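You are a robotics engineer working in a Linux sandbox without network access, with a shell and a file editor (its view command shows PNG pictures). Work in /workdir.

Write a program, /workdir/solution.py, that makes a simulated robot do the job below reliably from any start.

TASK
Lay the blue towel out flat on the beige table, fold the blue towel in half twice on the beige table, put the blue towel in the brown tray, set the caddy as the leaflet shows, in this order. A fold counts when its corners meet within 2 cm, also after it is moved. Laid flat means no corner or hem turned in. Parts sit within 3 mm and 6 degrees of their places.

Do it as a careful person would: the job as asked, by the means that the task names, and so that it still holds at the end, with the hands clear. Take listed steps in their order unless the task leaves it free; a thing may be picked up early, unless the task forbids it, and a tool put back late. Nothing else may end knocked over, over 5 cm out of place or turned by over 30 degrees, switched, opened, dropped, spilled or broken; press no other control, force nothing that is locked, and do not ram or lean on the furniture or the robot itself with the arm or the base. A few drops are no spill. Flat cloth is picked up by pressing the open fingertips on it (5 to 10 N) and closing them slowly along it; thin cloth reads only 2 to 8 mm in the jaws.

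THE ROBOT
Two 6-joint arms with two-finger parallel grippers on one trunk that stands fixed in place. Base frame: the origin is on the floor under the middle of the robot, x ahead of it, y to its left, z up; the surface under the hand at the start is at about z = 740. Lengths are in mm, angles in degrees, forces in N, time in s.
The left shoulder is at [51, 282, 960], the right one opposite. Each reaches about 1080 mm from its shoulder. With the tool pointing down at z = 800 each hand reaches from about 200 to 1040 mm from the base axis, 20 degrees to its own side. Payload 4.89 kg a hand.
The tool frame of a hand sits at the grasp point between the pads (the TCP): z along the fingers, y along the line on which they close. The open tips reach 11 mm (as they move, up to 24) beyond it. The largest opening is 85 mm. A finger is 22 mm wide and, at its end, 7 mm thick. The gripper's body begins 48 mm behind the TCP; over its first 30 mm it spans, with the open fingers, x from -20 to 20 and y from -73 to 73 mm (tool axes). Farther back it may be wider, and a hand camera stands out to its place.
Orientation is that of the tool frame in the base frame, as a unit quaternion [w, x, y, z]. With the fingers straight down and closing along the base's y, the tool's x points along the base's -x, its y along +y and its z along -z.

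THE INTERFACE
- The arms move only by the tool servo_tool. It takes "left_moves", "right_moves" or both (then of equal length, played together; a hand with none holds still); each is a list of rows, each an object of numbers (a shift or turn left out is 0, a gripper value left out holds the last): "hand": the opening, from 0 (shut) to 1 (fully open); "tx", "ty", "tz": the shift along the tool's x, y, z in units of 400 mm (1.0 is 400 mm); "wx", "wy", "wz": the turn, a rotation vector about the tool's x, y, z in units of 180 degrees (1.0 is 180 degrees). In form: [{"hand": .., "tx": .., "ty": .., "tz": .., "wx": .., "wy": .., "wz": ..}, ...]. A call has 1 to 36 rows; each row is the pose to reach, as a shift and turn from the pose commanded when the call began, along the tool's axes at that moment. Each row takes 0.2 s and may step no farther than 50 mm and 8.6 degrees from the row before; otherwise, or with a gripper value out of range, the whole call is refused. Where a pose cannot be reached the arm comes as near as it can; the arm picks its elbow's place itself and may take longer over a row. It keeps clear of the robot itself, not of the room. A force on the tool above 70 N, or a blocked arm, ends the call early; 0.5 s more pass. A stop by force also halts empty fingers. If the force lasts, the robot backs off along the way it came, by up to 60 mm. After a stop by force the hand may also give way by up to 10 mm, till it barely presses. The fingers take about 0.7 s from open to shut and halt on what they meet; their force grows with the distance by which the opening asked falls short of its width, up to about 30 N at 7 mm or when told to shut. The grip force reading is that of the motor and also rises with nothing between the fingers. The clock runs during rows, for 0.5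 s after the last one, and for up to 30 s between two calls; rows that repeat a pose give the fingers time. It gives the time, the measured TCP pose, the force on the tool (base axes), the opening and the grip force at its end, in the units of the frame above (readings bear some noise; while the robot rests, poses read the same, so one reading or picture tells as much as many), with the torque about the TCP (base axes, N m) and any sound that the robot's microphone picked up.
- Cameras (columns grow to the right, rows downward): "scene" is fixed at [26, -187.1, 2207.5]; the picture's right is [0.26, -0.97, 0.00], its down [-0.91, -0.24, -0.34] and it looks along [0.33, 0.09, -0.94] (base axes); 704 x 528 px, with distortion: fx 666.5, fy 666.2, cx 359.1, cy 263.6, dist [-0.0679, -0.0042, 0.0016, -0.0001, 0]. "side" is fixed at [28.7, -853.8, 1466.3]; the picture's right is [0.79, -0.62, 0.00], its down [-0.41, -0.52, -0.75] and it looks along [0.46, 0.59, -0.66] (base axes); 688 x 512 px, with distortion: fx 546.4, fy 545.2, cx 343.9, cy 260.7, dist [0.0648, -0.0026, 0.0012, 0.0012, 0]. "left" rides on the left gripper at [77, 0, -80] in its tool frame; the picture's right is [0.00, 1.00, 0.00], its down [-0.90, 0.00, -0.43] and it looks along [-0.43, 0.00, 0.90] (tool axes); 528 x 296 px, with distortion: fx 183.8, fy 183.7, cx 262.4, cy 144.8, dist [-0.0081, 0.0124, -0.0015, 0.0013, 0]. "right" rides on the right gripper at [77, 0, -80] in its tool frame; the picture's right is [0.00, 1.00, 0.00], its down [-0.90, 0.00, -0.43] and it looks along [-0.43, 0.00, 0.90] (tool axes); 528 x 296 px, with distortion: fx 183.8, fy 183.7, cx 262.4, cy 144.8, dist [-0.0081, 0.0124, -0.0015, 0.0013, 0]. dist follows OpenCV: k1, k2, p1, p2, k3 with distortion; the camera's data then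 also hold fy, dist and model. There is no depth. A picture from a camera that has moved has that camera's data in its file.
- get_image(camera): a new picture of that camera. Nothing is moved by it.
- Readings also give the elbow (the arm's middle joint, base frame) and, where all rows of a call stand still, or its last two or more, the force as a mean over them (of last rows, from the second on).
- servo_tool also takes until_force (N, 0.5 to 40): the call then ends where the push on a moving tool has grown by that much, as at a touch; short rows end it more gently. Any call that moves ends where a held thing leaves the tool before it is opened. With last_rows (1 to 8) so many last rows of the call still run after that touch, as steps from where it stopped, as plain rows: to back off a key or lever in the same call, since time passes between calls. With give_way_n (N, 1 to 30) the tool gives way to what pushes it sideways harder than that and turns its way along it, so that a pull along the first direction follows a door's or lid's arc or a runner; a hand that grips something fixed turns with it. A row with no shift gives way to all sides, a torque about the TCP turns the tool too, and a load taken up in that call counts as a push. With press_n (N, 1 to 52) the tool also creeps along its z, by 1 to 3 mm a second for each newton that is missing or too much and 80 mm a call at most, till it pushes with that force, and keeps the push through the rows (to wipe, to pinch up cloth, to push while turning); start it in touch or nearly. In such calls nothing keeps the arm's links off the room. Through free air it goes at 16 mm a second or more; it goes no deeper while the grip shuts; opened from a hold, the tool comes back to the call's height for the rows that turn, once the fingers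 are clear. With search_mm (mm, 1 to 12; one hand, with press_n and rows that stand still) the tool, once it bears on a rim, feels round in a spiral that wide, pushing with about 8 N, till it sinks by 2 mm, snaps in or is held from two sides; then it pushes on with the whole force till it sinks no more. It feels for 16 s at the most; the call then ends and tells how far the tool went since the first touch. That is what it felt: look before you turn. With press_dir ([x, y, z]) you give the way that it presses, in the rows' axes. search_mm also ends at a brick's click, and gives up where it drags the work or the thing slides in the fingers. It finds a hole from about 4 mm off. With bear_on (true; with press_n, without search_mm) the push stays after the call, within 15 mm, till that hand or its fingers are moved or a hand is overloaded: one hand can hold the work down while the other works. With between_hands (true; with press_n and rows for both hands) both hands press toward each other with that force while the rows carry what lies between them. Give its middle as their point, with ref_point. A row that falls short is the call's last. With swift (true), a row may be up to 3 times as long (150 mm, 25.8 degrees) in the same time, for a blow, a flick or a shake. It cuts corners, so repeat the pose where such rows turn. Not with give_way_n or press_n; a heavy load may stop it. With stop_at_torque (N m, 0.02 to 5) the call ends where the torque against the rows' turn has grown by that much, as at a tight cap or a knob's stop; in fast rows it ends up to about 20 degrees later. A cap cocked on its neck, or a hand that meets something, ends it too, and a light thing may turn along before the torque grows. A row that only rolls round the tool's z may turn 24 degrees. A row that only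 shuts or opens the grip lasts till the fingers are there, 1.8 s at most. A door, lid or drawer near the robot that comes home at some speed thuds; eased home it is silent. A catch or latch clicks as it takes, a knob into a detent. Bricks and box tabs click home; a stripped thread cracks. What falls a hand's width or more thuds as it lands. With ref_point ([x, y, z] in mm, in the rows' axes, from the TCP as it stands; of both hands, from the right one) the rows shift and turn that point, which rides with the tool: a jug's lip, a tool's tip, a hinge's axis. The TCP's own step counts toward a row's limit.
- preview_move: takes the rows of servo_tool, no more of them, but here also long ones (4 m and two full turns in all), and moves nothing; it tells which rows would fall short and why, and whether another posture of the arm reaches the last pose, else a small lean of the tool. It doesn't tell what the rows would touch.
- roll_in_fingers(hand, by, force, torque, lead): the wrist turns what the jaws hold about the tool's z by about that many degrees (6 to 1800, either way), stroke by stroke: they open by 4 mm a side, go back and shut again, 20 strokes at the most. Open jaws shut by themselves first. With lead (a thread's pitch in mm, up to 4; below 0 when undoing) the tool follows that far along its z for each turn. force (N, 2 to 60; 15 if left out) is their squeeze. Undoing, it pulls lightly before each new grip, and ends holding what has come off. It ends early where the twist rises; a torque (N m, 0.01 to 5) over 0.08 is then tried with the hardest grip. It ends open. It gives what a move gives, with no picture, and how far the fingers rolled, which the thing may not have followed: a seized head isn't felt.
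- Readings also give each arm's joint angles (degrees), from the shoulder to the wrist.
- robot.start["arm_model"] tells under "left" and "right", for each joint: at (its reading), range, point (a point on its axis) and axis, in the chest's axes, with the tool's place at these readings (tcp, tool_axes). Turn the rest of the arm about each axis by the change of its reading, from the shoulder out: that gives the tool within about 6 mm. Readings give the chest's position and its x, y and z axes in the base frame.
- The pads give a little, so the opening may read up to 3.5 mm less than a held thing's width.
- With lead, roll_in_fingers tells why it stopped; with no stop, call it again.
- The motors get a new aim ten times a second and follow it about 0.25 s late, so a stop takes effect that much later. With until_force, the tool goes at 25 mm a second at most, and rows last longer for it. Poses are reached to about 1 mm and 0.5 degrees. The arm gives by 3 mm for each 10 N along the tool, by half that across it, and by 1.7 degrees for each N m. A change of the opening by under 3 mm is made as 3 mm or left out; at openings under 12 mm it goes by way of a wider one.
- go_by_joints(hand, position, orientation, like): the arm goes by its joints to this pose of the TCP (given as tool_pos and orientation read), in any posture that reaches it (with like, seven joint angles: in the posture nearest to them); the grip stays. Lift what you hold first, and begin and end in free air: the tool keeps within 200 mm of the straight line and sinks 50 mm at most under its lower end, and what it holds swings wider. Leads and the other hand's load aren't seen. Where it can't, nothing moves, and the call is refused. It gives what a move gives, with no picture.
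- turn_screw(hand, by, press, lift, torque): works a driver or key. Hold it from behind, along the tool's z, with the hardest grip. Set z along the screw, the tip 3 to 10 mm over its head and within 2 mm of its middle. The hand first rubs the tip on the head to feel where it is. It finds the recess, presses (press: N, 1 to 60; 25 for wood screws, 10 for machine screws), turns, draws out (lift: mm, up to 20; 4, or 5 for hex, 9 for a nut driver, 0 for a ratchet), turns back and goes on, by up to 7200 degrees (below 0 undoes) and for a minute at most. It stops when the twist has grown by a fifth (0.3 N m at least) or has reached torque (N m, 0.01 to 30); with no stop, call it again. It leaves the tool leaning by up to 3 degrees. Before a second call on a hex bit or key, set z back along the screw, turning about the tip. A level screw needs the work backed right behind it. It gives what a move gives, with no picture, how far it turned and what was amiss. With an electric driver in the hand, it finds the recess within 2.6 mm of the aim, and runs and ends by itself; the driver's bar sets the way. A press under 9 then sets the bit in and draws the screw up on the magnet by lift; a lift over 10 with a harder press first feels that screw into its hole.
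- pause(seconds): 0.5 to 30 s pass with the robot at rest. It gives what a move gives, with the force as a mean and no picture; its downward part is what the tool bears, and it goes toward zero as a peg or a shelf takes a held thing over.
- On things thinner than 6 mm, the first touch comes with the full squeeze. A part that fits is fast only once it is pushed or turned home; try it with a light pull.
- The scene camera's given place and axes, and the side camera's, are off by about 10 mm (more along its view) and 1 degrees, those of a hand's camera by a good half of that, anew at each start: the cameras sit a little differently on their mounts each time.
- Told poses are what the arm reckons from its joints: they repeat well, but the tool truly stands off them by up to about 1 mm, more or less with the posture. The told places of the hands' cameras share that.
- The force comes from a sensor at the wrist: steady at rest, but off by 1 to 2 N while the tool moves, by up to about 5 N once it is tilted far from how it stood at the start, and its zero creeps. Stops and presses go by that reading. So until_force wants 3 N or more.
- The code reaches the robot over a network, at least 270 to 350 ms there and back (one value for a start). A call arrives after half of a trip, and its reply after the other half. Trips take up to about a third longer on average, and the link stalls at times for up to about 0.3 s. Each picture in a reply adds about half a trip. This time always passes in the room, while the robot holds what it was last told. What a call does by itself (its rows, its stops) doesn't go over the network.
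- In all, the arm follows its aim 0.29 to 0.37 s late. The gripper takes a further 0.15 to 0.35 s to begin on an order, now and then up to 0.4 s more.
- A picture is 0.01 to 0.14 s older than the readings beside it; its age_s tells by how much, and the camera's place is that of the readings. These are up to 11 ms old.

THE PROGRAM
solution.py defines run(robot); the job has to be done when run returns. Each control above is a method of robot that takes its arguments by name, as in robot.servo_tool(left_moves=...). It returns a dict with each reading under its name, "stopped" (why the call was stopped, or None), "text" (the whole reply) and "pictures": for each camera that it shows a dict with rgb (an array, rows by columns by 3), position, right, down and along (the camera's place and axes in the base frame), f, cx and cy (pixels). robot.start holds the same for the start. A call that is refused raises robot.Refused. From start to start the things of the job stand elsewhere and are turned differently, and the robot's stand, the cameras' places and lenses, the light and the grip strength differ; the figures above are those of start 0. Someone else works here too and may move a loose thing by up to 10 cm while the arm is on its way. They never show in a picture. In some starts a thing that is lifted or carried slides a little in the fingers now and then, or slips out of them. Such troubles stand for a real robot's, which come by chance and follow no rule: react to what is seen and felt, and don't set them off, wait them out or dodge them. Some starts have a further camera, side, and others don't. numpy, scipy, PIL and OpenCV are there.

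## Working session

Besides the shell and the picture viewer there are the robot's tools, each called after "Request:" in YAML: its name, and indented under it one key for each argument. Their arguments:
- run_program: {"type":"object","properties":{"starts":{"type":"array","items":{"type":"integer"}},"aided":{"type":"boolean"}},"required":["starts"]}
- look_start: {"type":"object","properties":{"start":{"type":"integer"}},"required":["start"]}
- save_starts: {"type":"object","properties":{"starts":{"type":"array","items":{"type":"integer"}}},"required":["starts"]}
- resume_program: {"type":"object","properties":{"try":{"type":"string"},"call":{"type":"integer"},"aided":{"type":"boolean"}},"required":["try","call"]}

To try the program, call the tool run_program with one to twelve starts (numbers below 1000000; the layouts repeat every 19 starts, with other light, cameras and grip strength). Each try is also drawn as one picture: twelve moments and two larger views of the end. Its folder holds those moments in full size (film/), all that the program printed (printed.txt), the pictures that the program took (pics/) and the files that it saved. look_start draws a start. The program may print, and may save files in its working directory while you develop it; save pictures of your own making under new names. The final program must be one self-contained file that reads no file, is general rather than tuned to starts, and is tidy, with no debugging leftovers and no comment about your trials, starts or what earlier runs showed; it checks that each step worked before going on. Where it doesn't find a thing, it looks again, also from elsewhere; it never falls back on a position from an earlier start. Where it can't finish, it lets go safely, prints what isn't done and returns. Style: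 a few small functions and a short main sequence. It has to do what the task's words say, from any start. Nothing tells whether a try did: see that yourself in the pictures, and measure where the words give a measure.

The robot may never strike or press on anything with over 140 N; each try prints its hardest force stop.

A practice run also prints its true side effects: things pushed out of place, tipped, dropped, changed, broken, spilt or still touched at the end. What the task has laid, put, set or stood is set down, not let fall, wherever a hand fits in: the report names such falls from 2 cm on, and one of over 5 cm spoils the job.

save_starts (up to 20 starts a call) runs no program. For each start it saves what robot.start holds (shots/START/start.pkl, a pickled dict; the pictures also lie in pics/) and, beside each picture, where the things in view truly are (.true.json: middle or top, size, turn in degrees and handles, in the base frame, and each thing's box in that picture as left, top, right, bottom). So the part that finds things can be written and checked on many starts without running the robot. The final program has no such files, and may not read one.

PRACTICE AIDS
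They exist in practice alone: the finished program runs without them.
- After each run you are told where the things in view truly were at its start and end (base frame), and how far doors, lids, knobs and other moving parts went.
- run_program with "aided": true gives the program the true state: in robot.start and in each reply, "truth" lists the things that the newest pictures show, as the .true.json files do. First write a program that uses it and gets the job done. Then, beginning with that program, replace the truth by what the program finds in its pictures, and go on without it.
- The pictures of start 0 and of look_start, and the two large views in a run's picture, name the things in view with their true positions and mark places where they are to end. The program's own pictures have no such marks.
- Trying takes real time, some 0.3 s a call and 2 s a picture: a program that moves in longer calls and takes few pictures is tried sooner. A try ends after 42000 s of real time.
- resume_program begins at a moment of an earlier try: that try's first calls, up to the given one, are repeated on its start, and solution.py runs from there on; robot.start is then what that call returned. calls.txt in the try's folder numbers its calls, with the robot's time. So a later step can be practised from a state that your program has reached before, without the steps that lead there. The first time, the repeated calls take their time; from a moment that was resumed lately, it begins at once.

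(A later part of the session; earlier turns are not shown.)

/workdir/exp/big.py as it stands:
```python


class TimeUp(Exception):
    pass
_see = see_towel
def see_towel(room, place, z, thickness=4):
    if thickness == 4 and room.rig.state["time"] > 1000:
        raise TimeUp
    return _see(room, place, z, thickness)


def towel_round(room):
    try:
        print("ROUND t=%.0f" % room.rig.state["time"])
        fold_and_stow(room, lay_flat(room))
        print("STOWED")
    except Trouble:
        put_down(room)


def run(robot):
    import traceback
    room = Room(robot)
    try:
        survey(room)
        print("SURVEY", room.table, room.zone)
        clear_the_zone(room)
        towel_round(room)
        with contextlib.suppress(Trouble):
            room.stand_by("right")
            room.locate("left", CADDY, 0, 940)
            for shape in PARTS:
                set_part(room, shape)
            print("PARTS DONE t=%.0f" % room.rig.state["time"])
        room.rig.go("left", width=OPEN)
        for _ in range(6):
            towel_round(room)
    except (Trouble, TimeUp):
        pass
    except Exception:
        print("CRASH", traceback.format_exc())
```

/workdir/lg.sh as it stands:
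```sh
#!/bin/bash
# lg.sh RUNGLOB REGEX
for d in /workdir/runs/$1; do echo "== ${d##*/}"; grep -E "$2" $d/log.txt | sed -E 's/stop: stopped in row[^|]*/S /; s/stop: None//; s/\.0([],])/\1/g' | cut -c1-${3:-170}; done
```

Request:
run_program:
  starts: [38,39,41,42,43,45,46,49,50,52,53,56]
  aided: true

```text
start 38: the program ran to its end; ended at 1033 s after 486 calls; force stops 0; side effects: none; picture: runs/027_start38/film.png
truly, at the start (base frame, mm): blue towel middle [503.0, -109.0, 762.0], its own corners [[437.0, -120.0, 743.0], [548.0, -200.0, 743.0], [568.0, 41.0, 744.0], [404.0, -145.0, 783.0]], 31% lying open; beige table top [628.0, -150.0, 740.0], turned -90.0 degrees; brown tray top [468.0, -530.0, 745.0], turned -90.0 degrees; tooth mug middle [431.0, -7.0, 784.0], turned 96.0 degrees; bud jar middle [414.0, 354.0, 775.0], turned 113.0 degrees; jar lid middle [450.0, 200.0, 754.0], turned -87.0 degrees; guest soap dish middle [356.0, 152.0, 751.0], turned 64.0 degrees; pink guest soap middle [462.0, 82.0, 752.0], turned 23.0 degrees; basin caddy middle [588.0, 215.0, 749.0], turned -90.0 degrees; leaflet middle [817.0, 160.0, 873.0], turned -77.0 degrees; towel tray middle [468.0, -530.0, 757.0], turned -90.0 degrees
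truly, at the end (base frame, mm): blue towel middle [419.0, -123.0, 743.0], its own corners [[546.0, -355.0, 744.0], [278.0, -333.0, 753.0], [277.0, 91.0, 743.0], [545.0, 94.0, 757.0]], 97% lying open; beige table top [628.0, -150.0, 740.0], turned -90.0 degrees; brown tray top [468.0, -530.0, 745.0], turned -90.0 degrees; tooth mug middle [589.0, 290.0, 792.0], turned 84.0 degrees; bud jar middle [590.0, 213.0, 783.0], turned 113.0 degrees; jar lid middle [589.0, 213.0, 825.0], turned -86.0 degrees; guest soap dish middle [588.0, 136.0, 759.0], turned 90.0 degrees; pink guest soap middle [590.0, 135.0, 772.0], turned 89.0 degrees; towel tray middle [468.0, -530.0, 757.0], turned -90.0 degrees; basin caddy middle [589.0, 213.0, 749.0], turned -90.0 degrees

start 39: the program ran to its end; ended at 1036 s after 489 calls; force stops 0; side effects: none; picture: runs/027_start39/film.png
truly, at the start (base frame, mm): blue towel middle [851.0, -32.0, 761.0], its own corners [[789.0, -24.0, 743.0], [881.0, -112.0, 743.0], [951.0, 96.0, 743.0], [730.0, -13.0, 760.0]], 27% lying open; beige table top [928.0, -50.0, 740.0], turned -90.0 degrees; brown tray top [768.0, -430.0, 745.0], turned -90.0 degrees; tooth mug middle [769.0, 162.0, 784.0], turned -75.0 degrees; bud jar middle [770.0, 352.0, 775.0], turned -1.0 degrees; jar lid middle [672.0, 353.0, 754.0], turned 171.0 degrees; guest soap dish middle [666.0, 241.0, 751.0], turned 75.0 degrees; pink guest soap middle [779.0, 494.0, 752.0], turned -74.0 degrees; towel tray middle [768.0, -430.0, 757.0], turned -90.0 degrees; basin caddy middle [888.0, 315.0, 749.0], turned -90.0 degrees
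truly, at the end (base frame, mm): blue towel middle [730.0, -29.0, 752.0], its own corners [[633.0, 201.0, 759.0], [800.0, 102.0, 752.0], [616.0, -250.0, 762.0], [869.0, -164.0, 743.0]], 48% lying open; beige table top [928.0, -50.0, 740.0], turned -90.0 degrees; brown tray top [768.0, -430.0, 745.0], turned -90.0 degrees; tooth mug middle [673.0, 450.0, 784.0], turned -75.0 degrees; bud jar middle [770.0, 352.0, 775.0], turned -1.0 degrees; jar lid middle [672.0, 353.0, 754.0], turned 171.0 degrees; guest soap dish middle [864.0, 550.0, 751.0], turned 75.0 degrees; pink guest soap middle [779.0, 494.0, 752.0], turned -74.0 degrees; towel tray middle [768.0, -430.0, 757.0], turned -90.0 degrees; basin caddy middle [888.0, 315.0, 749.0], turned -90.0 degrees; leaflet middle [1077.0, 217.0, 873.0], turned -89.0 degrees

start 41: the program ran to its end; ended at 1053 s after 475 calls; force stops 0; side effects: none; picture: runs/027_start41/film.png
truly, at the start (base frame, mm): blue towel middle [665.0, -229.0, 761.0], its own corners [[612.0, -257.0, 743.0], [730.0, -254.0, 743.0], [680.0, -64.0, 744.0], [565.0, -289.0, 768.0]], 28% lying open; beige table top [778.0, -200.0, 740.0], turned -90.0 degrees; brown tray top [618.0, -580.0, 745.0], turned -90.0 degrees; tooth mug middle [625.0, 18.0, 784.0], turned -13.0 degrees; bud jar middle [624.0, 214.0, 775.0], turned 88.0 degrees; jar lid middle [434.0, 284.0, 754.0], turned 33.0 degrees; guest soap dish middle [522.0, 97.0, 751.0], turned 150.0 degrees; pink guest soap middle [563.0, 371.0, 752.0], turned 179.0 degrees; basin caddy middle [738.0, 165.0, 749.0], turned -90.0 degrees; towel tray middle [618.0, -580.0, 757.0], turned -90.0 degrees; leaflet middle [978.0, -16.0, 873.0], turned -93.0 degrees
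truly, at the end (base frame, mm): blue towel middle [552.0, -166.0, 749.0], its own corners [[490.0, -321.0, 743.0], [486.0, -406.0, 751.0], [716.0, -26.0, 748.0], [462.0, 70.0, 746.0]], 55% lying open; beige table top [778.0, -200.0, 740.0], turned -90.0 degrees; brown tray top [618.0, -580.0, 745.0], turned -90.0 degrees; tooth mug middle [738.0, 242.0, 792.0], turned -12.0 degrees; bud jar middle [739.0, 165.0, 783.0], turned 89.0 degrees; jar lid middle [739.0, 165.0, 825.0], turned 33.0 degrees; guest soap dish middle [740.0, 87.0, 759.0], turned 90.0 degrees; pink guest soap middle [740.0, 88.0, 772.0], turned -89.0 degrees; towel tray middle [618.0, -580.0, 757.0], turned -90.0 degrees; basin caddy middle [738.0, 165.0, 749.0], turned -90.0 degrees

start 42: the program ran to its end; ended at 1002 s after 482 calls; force stops 0; side effects: none; picture: runs/027_start42/film.png
truly, at the start (base frame, mm): blue towel middle [581.0, 264.0, 761.0], its own corners [[536.0, 234.0, 743.0], [657.0, 224.0, 743.0], [618.0, 438.0, 744.0], [477.0, 231.0, 759.0]], 30% lying open; beige table top [678.0, 300.0, 740.0], turned -90.0 degrees; brown tray top [518.0, -80.0, 745.0], turned -90.0 degrees; tooth mug middle [533.0, 773.0, 784.0], turned 172.0 degrees; bud jar middle [510.0, 664.0, 775.0], turned -164.0 degrees; jar lid middle [407.0, 509.0, 754.0], turned -88.0 degrees; guest soap dish middle [388.0, 605.0, 751.0], turned -89.0 degrees; pink guest soap middle [431.0, 784.0, 752.0], turned 49.0 degrees; towel tray middle [518.0, -80.0, 757.0], turned -90.0 degrees
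truly, at the end (base frame, mm): blue towel middle [455.0, 319.0, 748.0], its own corners [[454.0, 143.0, 743.0], [391.0, 69.0, 743.0], [615.0, 459.0, 747.0], [367.0, 558.0, 755.0]], 56% lying open; beige table top [678.0, 300.0, 740.0], turned -90.0 degrees; brown tray top [518.0, -80.0, 745.0], turned -90.0 degrees; tooth mug middle [637.0, 741.0, 792.0], turned 172.0 degrees; bud jar middle [638.0, 663.0, 783.0], turned -164.0 degrees; jar lid middle [638.0, 664.0, 825.0], turned -88.0 degrees; guest soap dish middle [638.0, 587.0, 759.0], turned -90.0 degrees; pink guest soap middle [638.0, 586.0, 772.0], turned 91.0 degrees; towel tray middle [518.0, -80.0, 757.0], turned -90.0 degrees; basin caddy middle [638.0, 664.0, 749.0], turned -90.0 degrees

start 43: the program ran to its end; ended at 1002 s after 479 calls; force stops 0; side effects: none; picture: runs/027_start43/film.png
truly, at the start (base frame, mm): blue towel middle [747.0, -122.0, 761.0], its own corners [[688.0, -149.0, 743.0], [821.0, -169.0, 743.0], [768.0, 47.0, 744.0], [667.0, -187.0, 762.0]], 30% lying open; beige table top [878.0, -100.0, 740.0], turned -90.0 degrees; brown tray top [718.0, -480.0, 745.0], turned -90.0 degrees; tooth mug middle [646.0, 451.0, 784.0], turned -36.0 degrees; bud jar middle [802.0, 433.0, 775.0], turned -83.0 degrees; jar lid middle [621.0, 244.0, 754.0], turned 17.0 degrees; guest soap dish middle [680.0, 83.0, 751.0], turned 149.0 degrees; pink guest soap middle [732.0, 226.0, 752.0], turned -6.0 degrees; towel tray middle [718.0, -480.0, 757.0], turned -90.0 degrees
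truly, at the end (base frame, mm): blue towel middle [671.0, 33.0, 763.0], its own corners [[631.0, 53.0, 743.0], [777.0, 157.0, 743.0], [571.0, 58.0, 743.0], [654.0, -20.0, 749.0]], 27% lying open; beige table top [878.0, -100.0, 740.0], turned -90.0 degrees; brown tray top [718.0, -480.0, 745.0], turned -90.0 degrees; tooth mug middle [838.0, 342.0, 792.0], turned -35.0 degrees; bud jar middle [837.0, 264.0, 783.0], turned -86.0 degrees; jar lid middle [838.0, 264.0, 825.0], turned 16.0 degrees; guest soap dish middle [838.0, 188.0, 759.0], turned 90.0 degrees; pink guest soap middle [838.0, 188.0, 772.0], turned 90.0 degrees

start 45: the program ran to its end; ended at 1148 s after 536 calls; force stops 0; side effects: none; picture: runs/027_start45/film.png
truly, at the start (base frame, mm): blue towel middle [754.0, -72.0, 762.0], its own corners [[685.0, -58.0, 743.0], [785.0, -153.0, 744.0], [846.0, 44.0, 743.0], [643.0, -48.0, 761.0]], 27% lying open; beige table top [828.0, -50.0, 740.0], turned -90.0 degrees; brown tray top [668.0, -430.0, 745.0], turned -90.0 degrees; tooth mug middle [680.0, 301.0, 784.0], turned -88.0 degrees; bud jar middle [676.0, 424.0, 775.0], turned 100.0 degrees; jar lid middle [574.0, 450.0, 754.0], turned -107.0 degrees; guest soap dish middle [558.0, 64.0, 751.0], turned -135.0 degrees; pink guest soap middle [681.0, 197.0, 752.0], turned 24.0 degrees; basin caddy middle [788.0, 315.0, 749.0], turned -90.0 degrees; towel tray middle [668.0, -430.0, 757.0], turned -90.0 degrees
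truly, at the end (base frame, mm): blue towel middle [540.0, -199.0, 751.0], its own corners [[474.0, -305.0, 749.0], [470.0, -298.0, 744.0], [471.0, -296.0, 761.0], [469.0, -315.0, 756.0]], 26% lying open; beige table top [828.0, -50.0, 740.0], turned -90.0 degrees; brown tray top [668.0, -430.0, 745.0], turned -90.0 degrees; tooth mug middle [803.0, 389.0, 792.0], turned -92.0 degrees; bud jar middle [797.0, 311.0, 783.0], turned 92.0 degrees; jar lid middle [797.0, 312.0, 825.0], turned -111.0 degrees; guest soap dish middle [791.0, 234.0, 759.0], turned -95.0 degrees; pink guest soap middle [791.0, 235.0, 772.0], turned 86.0 degrees

start 46: the program ran to its end; ended at 1004 s after 500 calls; force stops 0; side effects: none; picture: runs/027_start46/film.png
truly, at the start (base frame, mm): blue towel middle [515.0, -273.0, 764.0], its own corners [[449.0, -251.0, 743.0], [538.0, -364.0, 748.0], [625.0, -196.0, 743.0], [407.0, -203.0, 743.0]], 24% lying open; beige table top [578.0, -300.0, 740.0], turned -90.0 degrees; brown tray top [418.0, -680.0, 745.0], turned -90.0 degrees; tooth mug middle [427.0, 100.0, 784.0], turned -172.0 degrees; bud jar middle [343.0, 38.0, 775.0], turned -153.0 degrees; jar lid middle [306.0, 189.0, 754.0], turned 161.0 degrees; guest soap dish middle [472.0, 269.0, 751.0], turned -172.0 degrees; pink guest soap middle [395.0, -56.0, 752.0], turned 84.0 degrees; basin caddy middle [538.0, 65.0, 749.0], turned -90.0 degrees; leaflet middle [724.0, -150.0, 873.0], turned -86.0 degrees; towel tray middle [418.0, -680.0, 757.0], turned -90.0 degrees
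truly, at the end (base frame, mm): blue towel middle [453.0, -293.0, 745.0], its own corners [[444.0, -94.0, 743.0], [589.0, -79.0, 749.0], [574.0, -518.0, 743.0], [304.0, -504.0, 746.0]], 87% lying open; beige table top [578.0, -300.0, 740.0], turned -90.0 degrees; brown tray top [418.0, -680.0, 745.0], turned -90.0 degrees; tooth mug middle [538.0, 142.0, 792.0], turned -175.0 degrees; bud jar middle [538.0, 65.0, 783.0], turned -157.0 degrees; jar lid middle [538.0, 66.0, 825.0], turned 161.0 degrees; guest soap dish middle [538.0, -12.0, 759.0], turned -90.0 degrees; pink guest soap middle [537.0, -12.0, 772.0], turned 91.0 degrees; basin caddy middle [538.0, 65.0, 749.0], turned -90.0 degrees; leaflet middle [724.0, -150.0, 873.0], turned -86.0 degrees; towel tray middle [418.0, -680.0, 757.0], turned -90.0 degrees

start 49: the program ran to its end; ended at 1115 s after 526 calls; force stops 0; side effects: none; picture: runs/027_start49/film.png
truly, at the start (base frame, mm): blue towel middle [556.0, -44.0, 765.0], its own corners [[485.0, -49.0, 743.0], [602.0, -134.0, 743.0], [621.0, 85.0, 744.0], [434.0, -46.0, 756.0]], 25% lying open; beige table top [728.0, -50.0, 740.0], turned -90.0 degrees; brown tray top [568.0, -430.0, 745.0], turned -90.0 degrees; tooth mug middle [533.0, 99.0, 784.0], turned -64.0 degrees; bud jar middle [418.0, 99.0, 775.0], turned 18.0 degrees; jar lid middle [539.0, 318.0, 754.0], turned -129.0 degrees; guest soap dish middle [489.0, 486.0, 751.0], turned 122.0 degrees; pink guest soap middle [629.0, 160.0, 752.0], turned -88.0 degrees; basin caddy middle [688.0, 315.0, 749.0], turned -90.0 degrees; towel tray middle [568.0, -430.0, 757.0], turned -90.0 degrees
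truly, at the end (base frame, mm): blue towel middle [562.0, -432.0, 757.0], its own corners [[679.0, -487.0, 750.0], [675.0, -472.0, 748.0], [661.0, -498.0, 760.0], [679.0, -492.0, 754.0]], 26% lying open; beige table top [728.0, -50.0, 740.0], turned -90.0 degrees; brown tray top [568.0, -430.0, 745.0], turned -90.0 degrees; tooth mug middle [688.0, 390.0, 792.0], turned -64.0 degrees; bud jar middle [689.0, 313.0, 783.0], turned 18.0 degrees; jar lid middle [689.0, 313.0, 825.0], turned -128.0 degrees; guest soap dish middle [688.0, 236.0, 759.0], turned 90.0 degrees; pink guest soap middle [690.0, 235.0, 772.0], turned -90.0 degrees; towel tray middle [568.0, -430.0, 757.0], turned -90.0 degrees; basin caddy middle [688.0, 313.0, 749.0], turned -90.0 degrees

start 50: the program ran to its end; ended at 1002 s after 461 calls; force stops 0; side effects: none; picture: runs/027_start50/film.png
truly, at the start (base frame, mm): blue towel middle [754.0, -186.0, 763.0], its own corners [[695.0, -188.0, 743.0], [800.0, -259.0, 744.0], [835.0, -60.0, 743.0], [643.0, -213.0, 759.0]], 27% lying open; beige table top [928.0, -150.0, 740.0], turned -90.0 degrees; brown tray top [768.0, -530.0, 745.0], turned -90.0 degrees; tooth mug middle [731.0, 210.0, 784.0], turned -166.0 degrees; bud jar middle [666.0, 361.0, 775.0], turned -157.0 degrees; jar lid middle [757.0, 322.0, 754.0], turned -36.0 degrees; guest soap dish middle [625.0, 260.0, 751.0], turned -112.0 degrees; pink guest soap middle [728.0, 39.0, 752.0], turned 32.0 degrees
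truly, at the end (base frame, mm): blue towel middle [732.0, -186.0, 748.0], its own corners [[638.0, -403.0, 746.0], [657.0, -401.0, 743.0], [785.0, -59.0, 743.0], [679.0, 53.0, 743.0]], 55% lying open; beige table top [928.0, -150.0, 740.0], turned -90.0 degrees; brown tray top [768.0, -530.0, 745.0], turned -90.0 degrees; tooth mug middle [896.0, 283.0, 792.0], turned -172.0 degrees; bud jar middle [888.0, 206.0, 783.0], turned -157.0 degrees; jar lid middle [889.0, 206.0, 825.0], turned -42.0 degrees; guest soap dish middle [883.0, 129.0, 759.0], turned -95.0 degrees; pink guest soap middle [883.0, 129.0, 772.0], turned 86.0 degrees

start 52: the program ran to its end; ended at 1031 s after 497 calls; force stops 0; side effects: none; picture: runs/027_start52/film.png
truly, at the start (base frame, mm): blue towel middle [446.0, -318.0, 760.0], its own corners [[369.0, -328.0, 743.0], [498.0, -412.0, 745.0], [545.0, -172.0, 744.0], [328.0, -320.0, 765.0]], 32% lying open; beige table top [578.0, -300.0, 740.0], turned -90.0 degrees; brown tray top [418.0, -680.0, 745.0], turned -90.0 degrees; tooth mug middle [456.0, -132.0, 784.0], turned 65.0 degrees; bud jar middle [361.0, -165.0, 775.0], turned -38.0 degrees; jar lid middle [401.0, 221.0, 754.0], turned -89.0 degrees; guest soap dish middle [316.0, -16.0, 751.0], turned 12.0 degrees; pink guest soap middle [302.0, 219.0, 752.0], turned 94.0 degrees; towel tray middle [418.0, -680.0, 757.0], turned -90.0 degrees; basin caddy middle [538.0, 65.0, 749.0], turned -90.0 degrees; leaflet middle [796.0, -169.0, 873.0], turned -85.0 degrees
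truly, at the end (base frame, mm): blue towel middle [403.0, -270.0, 747.0], its own corners [[342.0, -512.0, 747.0], [536.0, -427.0, 750.0], [332.0, -25.0, 746.0], [531.0, -110.0, 743.0]], 58% lying open; beige table top [578.0, -300.0, 740.0], turned -90.0 degrees; brown tray top [418.0, -680.0, 745.0], turned -90.0 degrees; tooth mug middle [538.0, 142.0, 792.0], turned 66.0 degrees; bud jar middle [538.0, 65.0, 783.0], turned -38.0 degrees; jar lid middle [538.0, 65.0, 825.0], turned -88.0 degrees; guest soap dish middle [539.0, -13.0, 759.0], turned 90.0 degrees; pink guest soap middle [539.0, -14.0, 772.0], turned 89.0 degrees; basin caddy middle [538.0, 65.0, 749.0], turned -90.0 degrees; towel tray middle [418.0, -680.0, 757.0], turned -90.0 degrees; pack of kitchen rolls middle [625.0, -1212.0, 1060.0], turned -89.0 degrees

start 53: the program ran to its end; ended at 1006 s after 503 calls; force stops 0; side effects: none; picture: runs/027_start53/film.png
truly, at the start (base frame, mm): blue towel middle [470.0, -167.0, 761.0], its own corners [[406.0, -183.0, 743.0], [536.0, -240.0, 743.0], [535.0, -24.0, 743.0], [345.0, -184.0, 743.0]], 28% lying open; beige table top [628.0, -150.0, 740.0], turned -90.0 degrees; brown tray top [468.0, -530.0, 745.0], turned -90.0 degrees; tooth mug middle [524.0, 5.0, 784.0], turned -100.0 degrees; bud jar middle [461.0, 173.0, 775.0], turned -68.0 degrees; jar lid middle [438.0, 269.0, 754.0], turned 109.0 degrees; guest soap dish middle [334.0, 242.0, 751.0], turned 2.0 degrees; pink guest soap middle [367.0, 81.0, 752.0], turned 84.0 degrees; basin caddy middle [588.0, 215.0, 749.0], turned -90.0 degrees; leaflet middle [838.0, 65.0, 873.0], turned -100.0 degrees
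truly, at the end (base frame, mm): blue towel middle [416.0, -201.0, 748.0], its own corners [[330.0, 12.0, 749.0], [361.0, 32.0, 749.0], [362.0, -368.0, 763.0], [358.0, -417.0, 772.0]], 51% lying open; beige table top [628.0, -150.0, 740.0], turned -90.0 degrees; brown tray top [468.0, -530.0, 745.0], turned -90.0 degrees; tooth mug middle [588.0, 291.0, 792.0], turned -95.0 degrees; bud jar middle [589.0, 214.0, 783.0], turned -67.0 degrees; jar lid middle [589.0, 214.0, 825.0], turned 108.0 degrees; guest soap dish middle [588.0, 136.0, 759.0], turned 90.0 degrees; pink guest soap middle [589.0, 135.0, 772.0], turned 91.0 degrees; towel tray middle [468.0, -530.0, 757.0], turned -90.0 degrees; basin caddy middle [588.0, 214.0, 749.0], turned -90.0 degrees

start 56: the program ran to its end; ended at 1002 s after 470 calls; force stops 0; side effects: none; picture: runs/027_start56/film.png
truly, at the start (base frame, mm): blue towel middle [504.0, 22.0, 761.0], its own corners [[444.0, 12.0, 743.0], [552.0, -61.0, 743.0], [575.0, 168.0, 744.0], [406.0, -4.0, 756.0]], 30% lying open; beige table top [628.0, 50.0, 740.0], turned -90.0 degrees; brown tray top [468.0, -330.0, 745.0], turned -90.0 degrees; tooth mug middle [462.0, 420.0, 784.0], turned -44.0 degrees; bud jar middle [324.0, 329.0, 775.0], turned -124.0 degrees; jar lid middle [395.0, 539.0, 754.0], turned 143.0 degrees; guest soap dish middle [470.0, 238.0, 751.0], turned 109.0 degrees; pink guest soap middle [351.0, 443.0, 752.0], turned -129.0 degrees; basin caddy middle [588.0, 415.0, 749.0], turned -90.0 degrees; leaflet middle [808.0, 148.0, 873.0], turned -91.0 degrees; towel tray middle [468.0, -330.0, 757.0], turned -90.0 degrees
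truly, at the end (base frame, mm): blue towel middle [392.0, 91.0, 747.0], its own corners [[368.0, 329.0, 743.0], [370.0, 316.0, 749.0], [300.0, -134.0, 751.0], [309.0, -123.0, 743.0]], 51% lying open; beige table top [628.0, 50.0, 740.0], turned -90.0 degrees; brown tray top [468.0, -330.0, 745.0], turned -90.0 degrees; tooth mug middle [588.0, 492.0, 792.0], turned -44.0 degrees; bud jar middle [589.0, 414.0, 783.0], turned -114.0 degrees; jar lid middle [588.0, 414.0, 825.0], turned 143.0 degrees; guest soap dish middle [589.0, 337.0, 759.0], turned 90.0 degrees; pink guest soap middle [590.0, 338.0, 772.0], turned -89.0 degrees; towel tray middle [468.0, -330.0, 757.0], turned -90.0 degrees; basin caddy middle [588.0, 415.0, 749.0], turned -90.0 degrees
```

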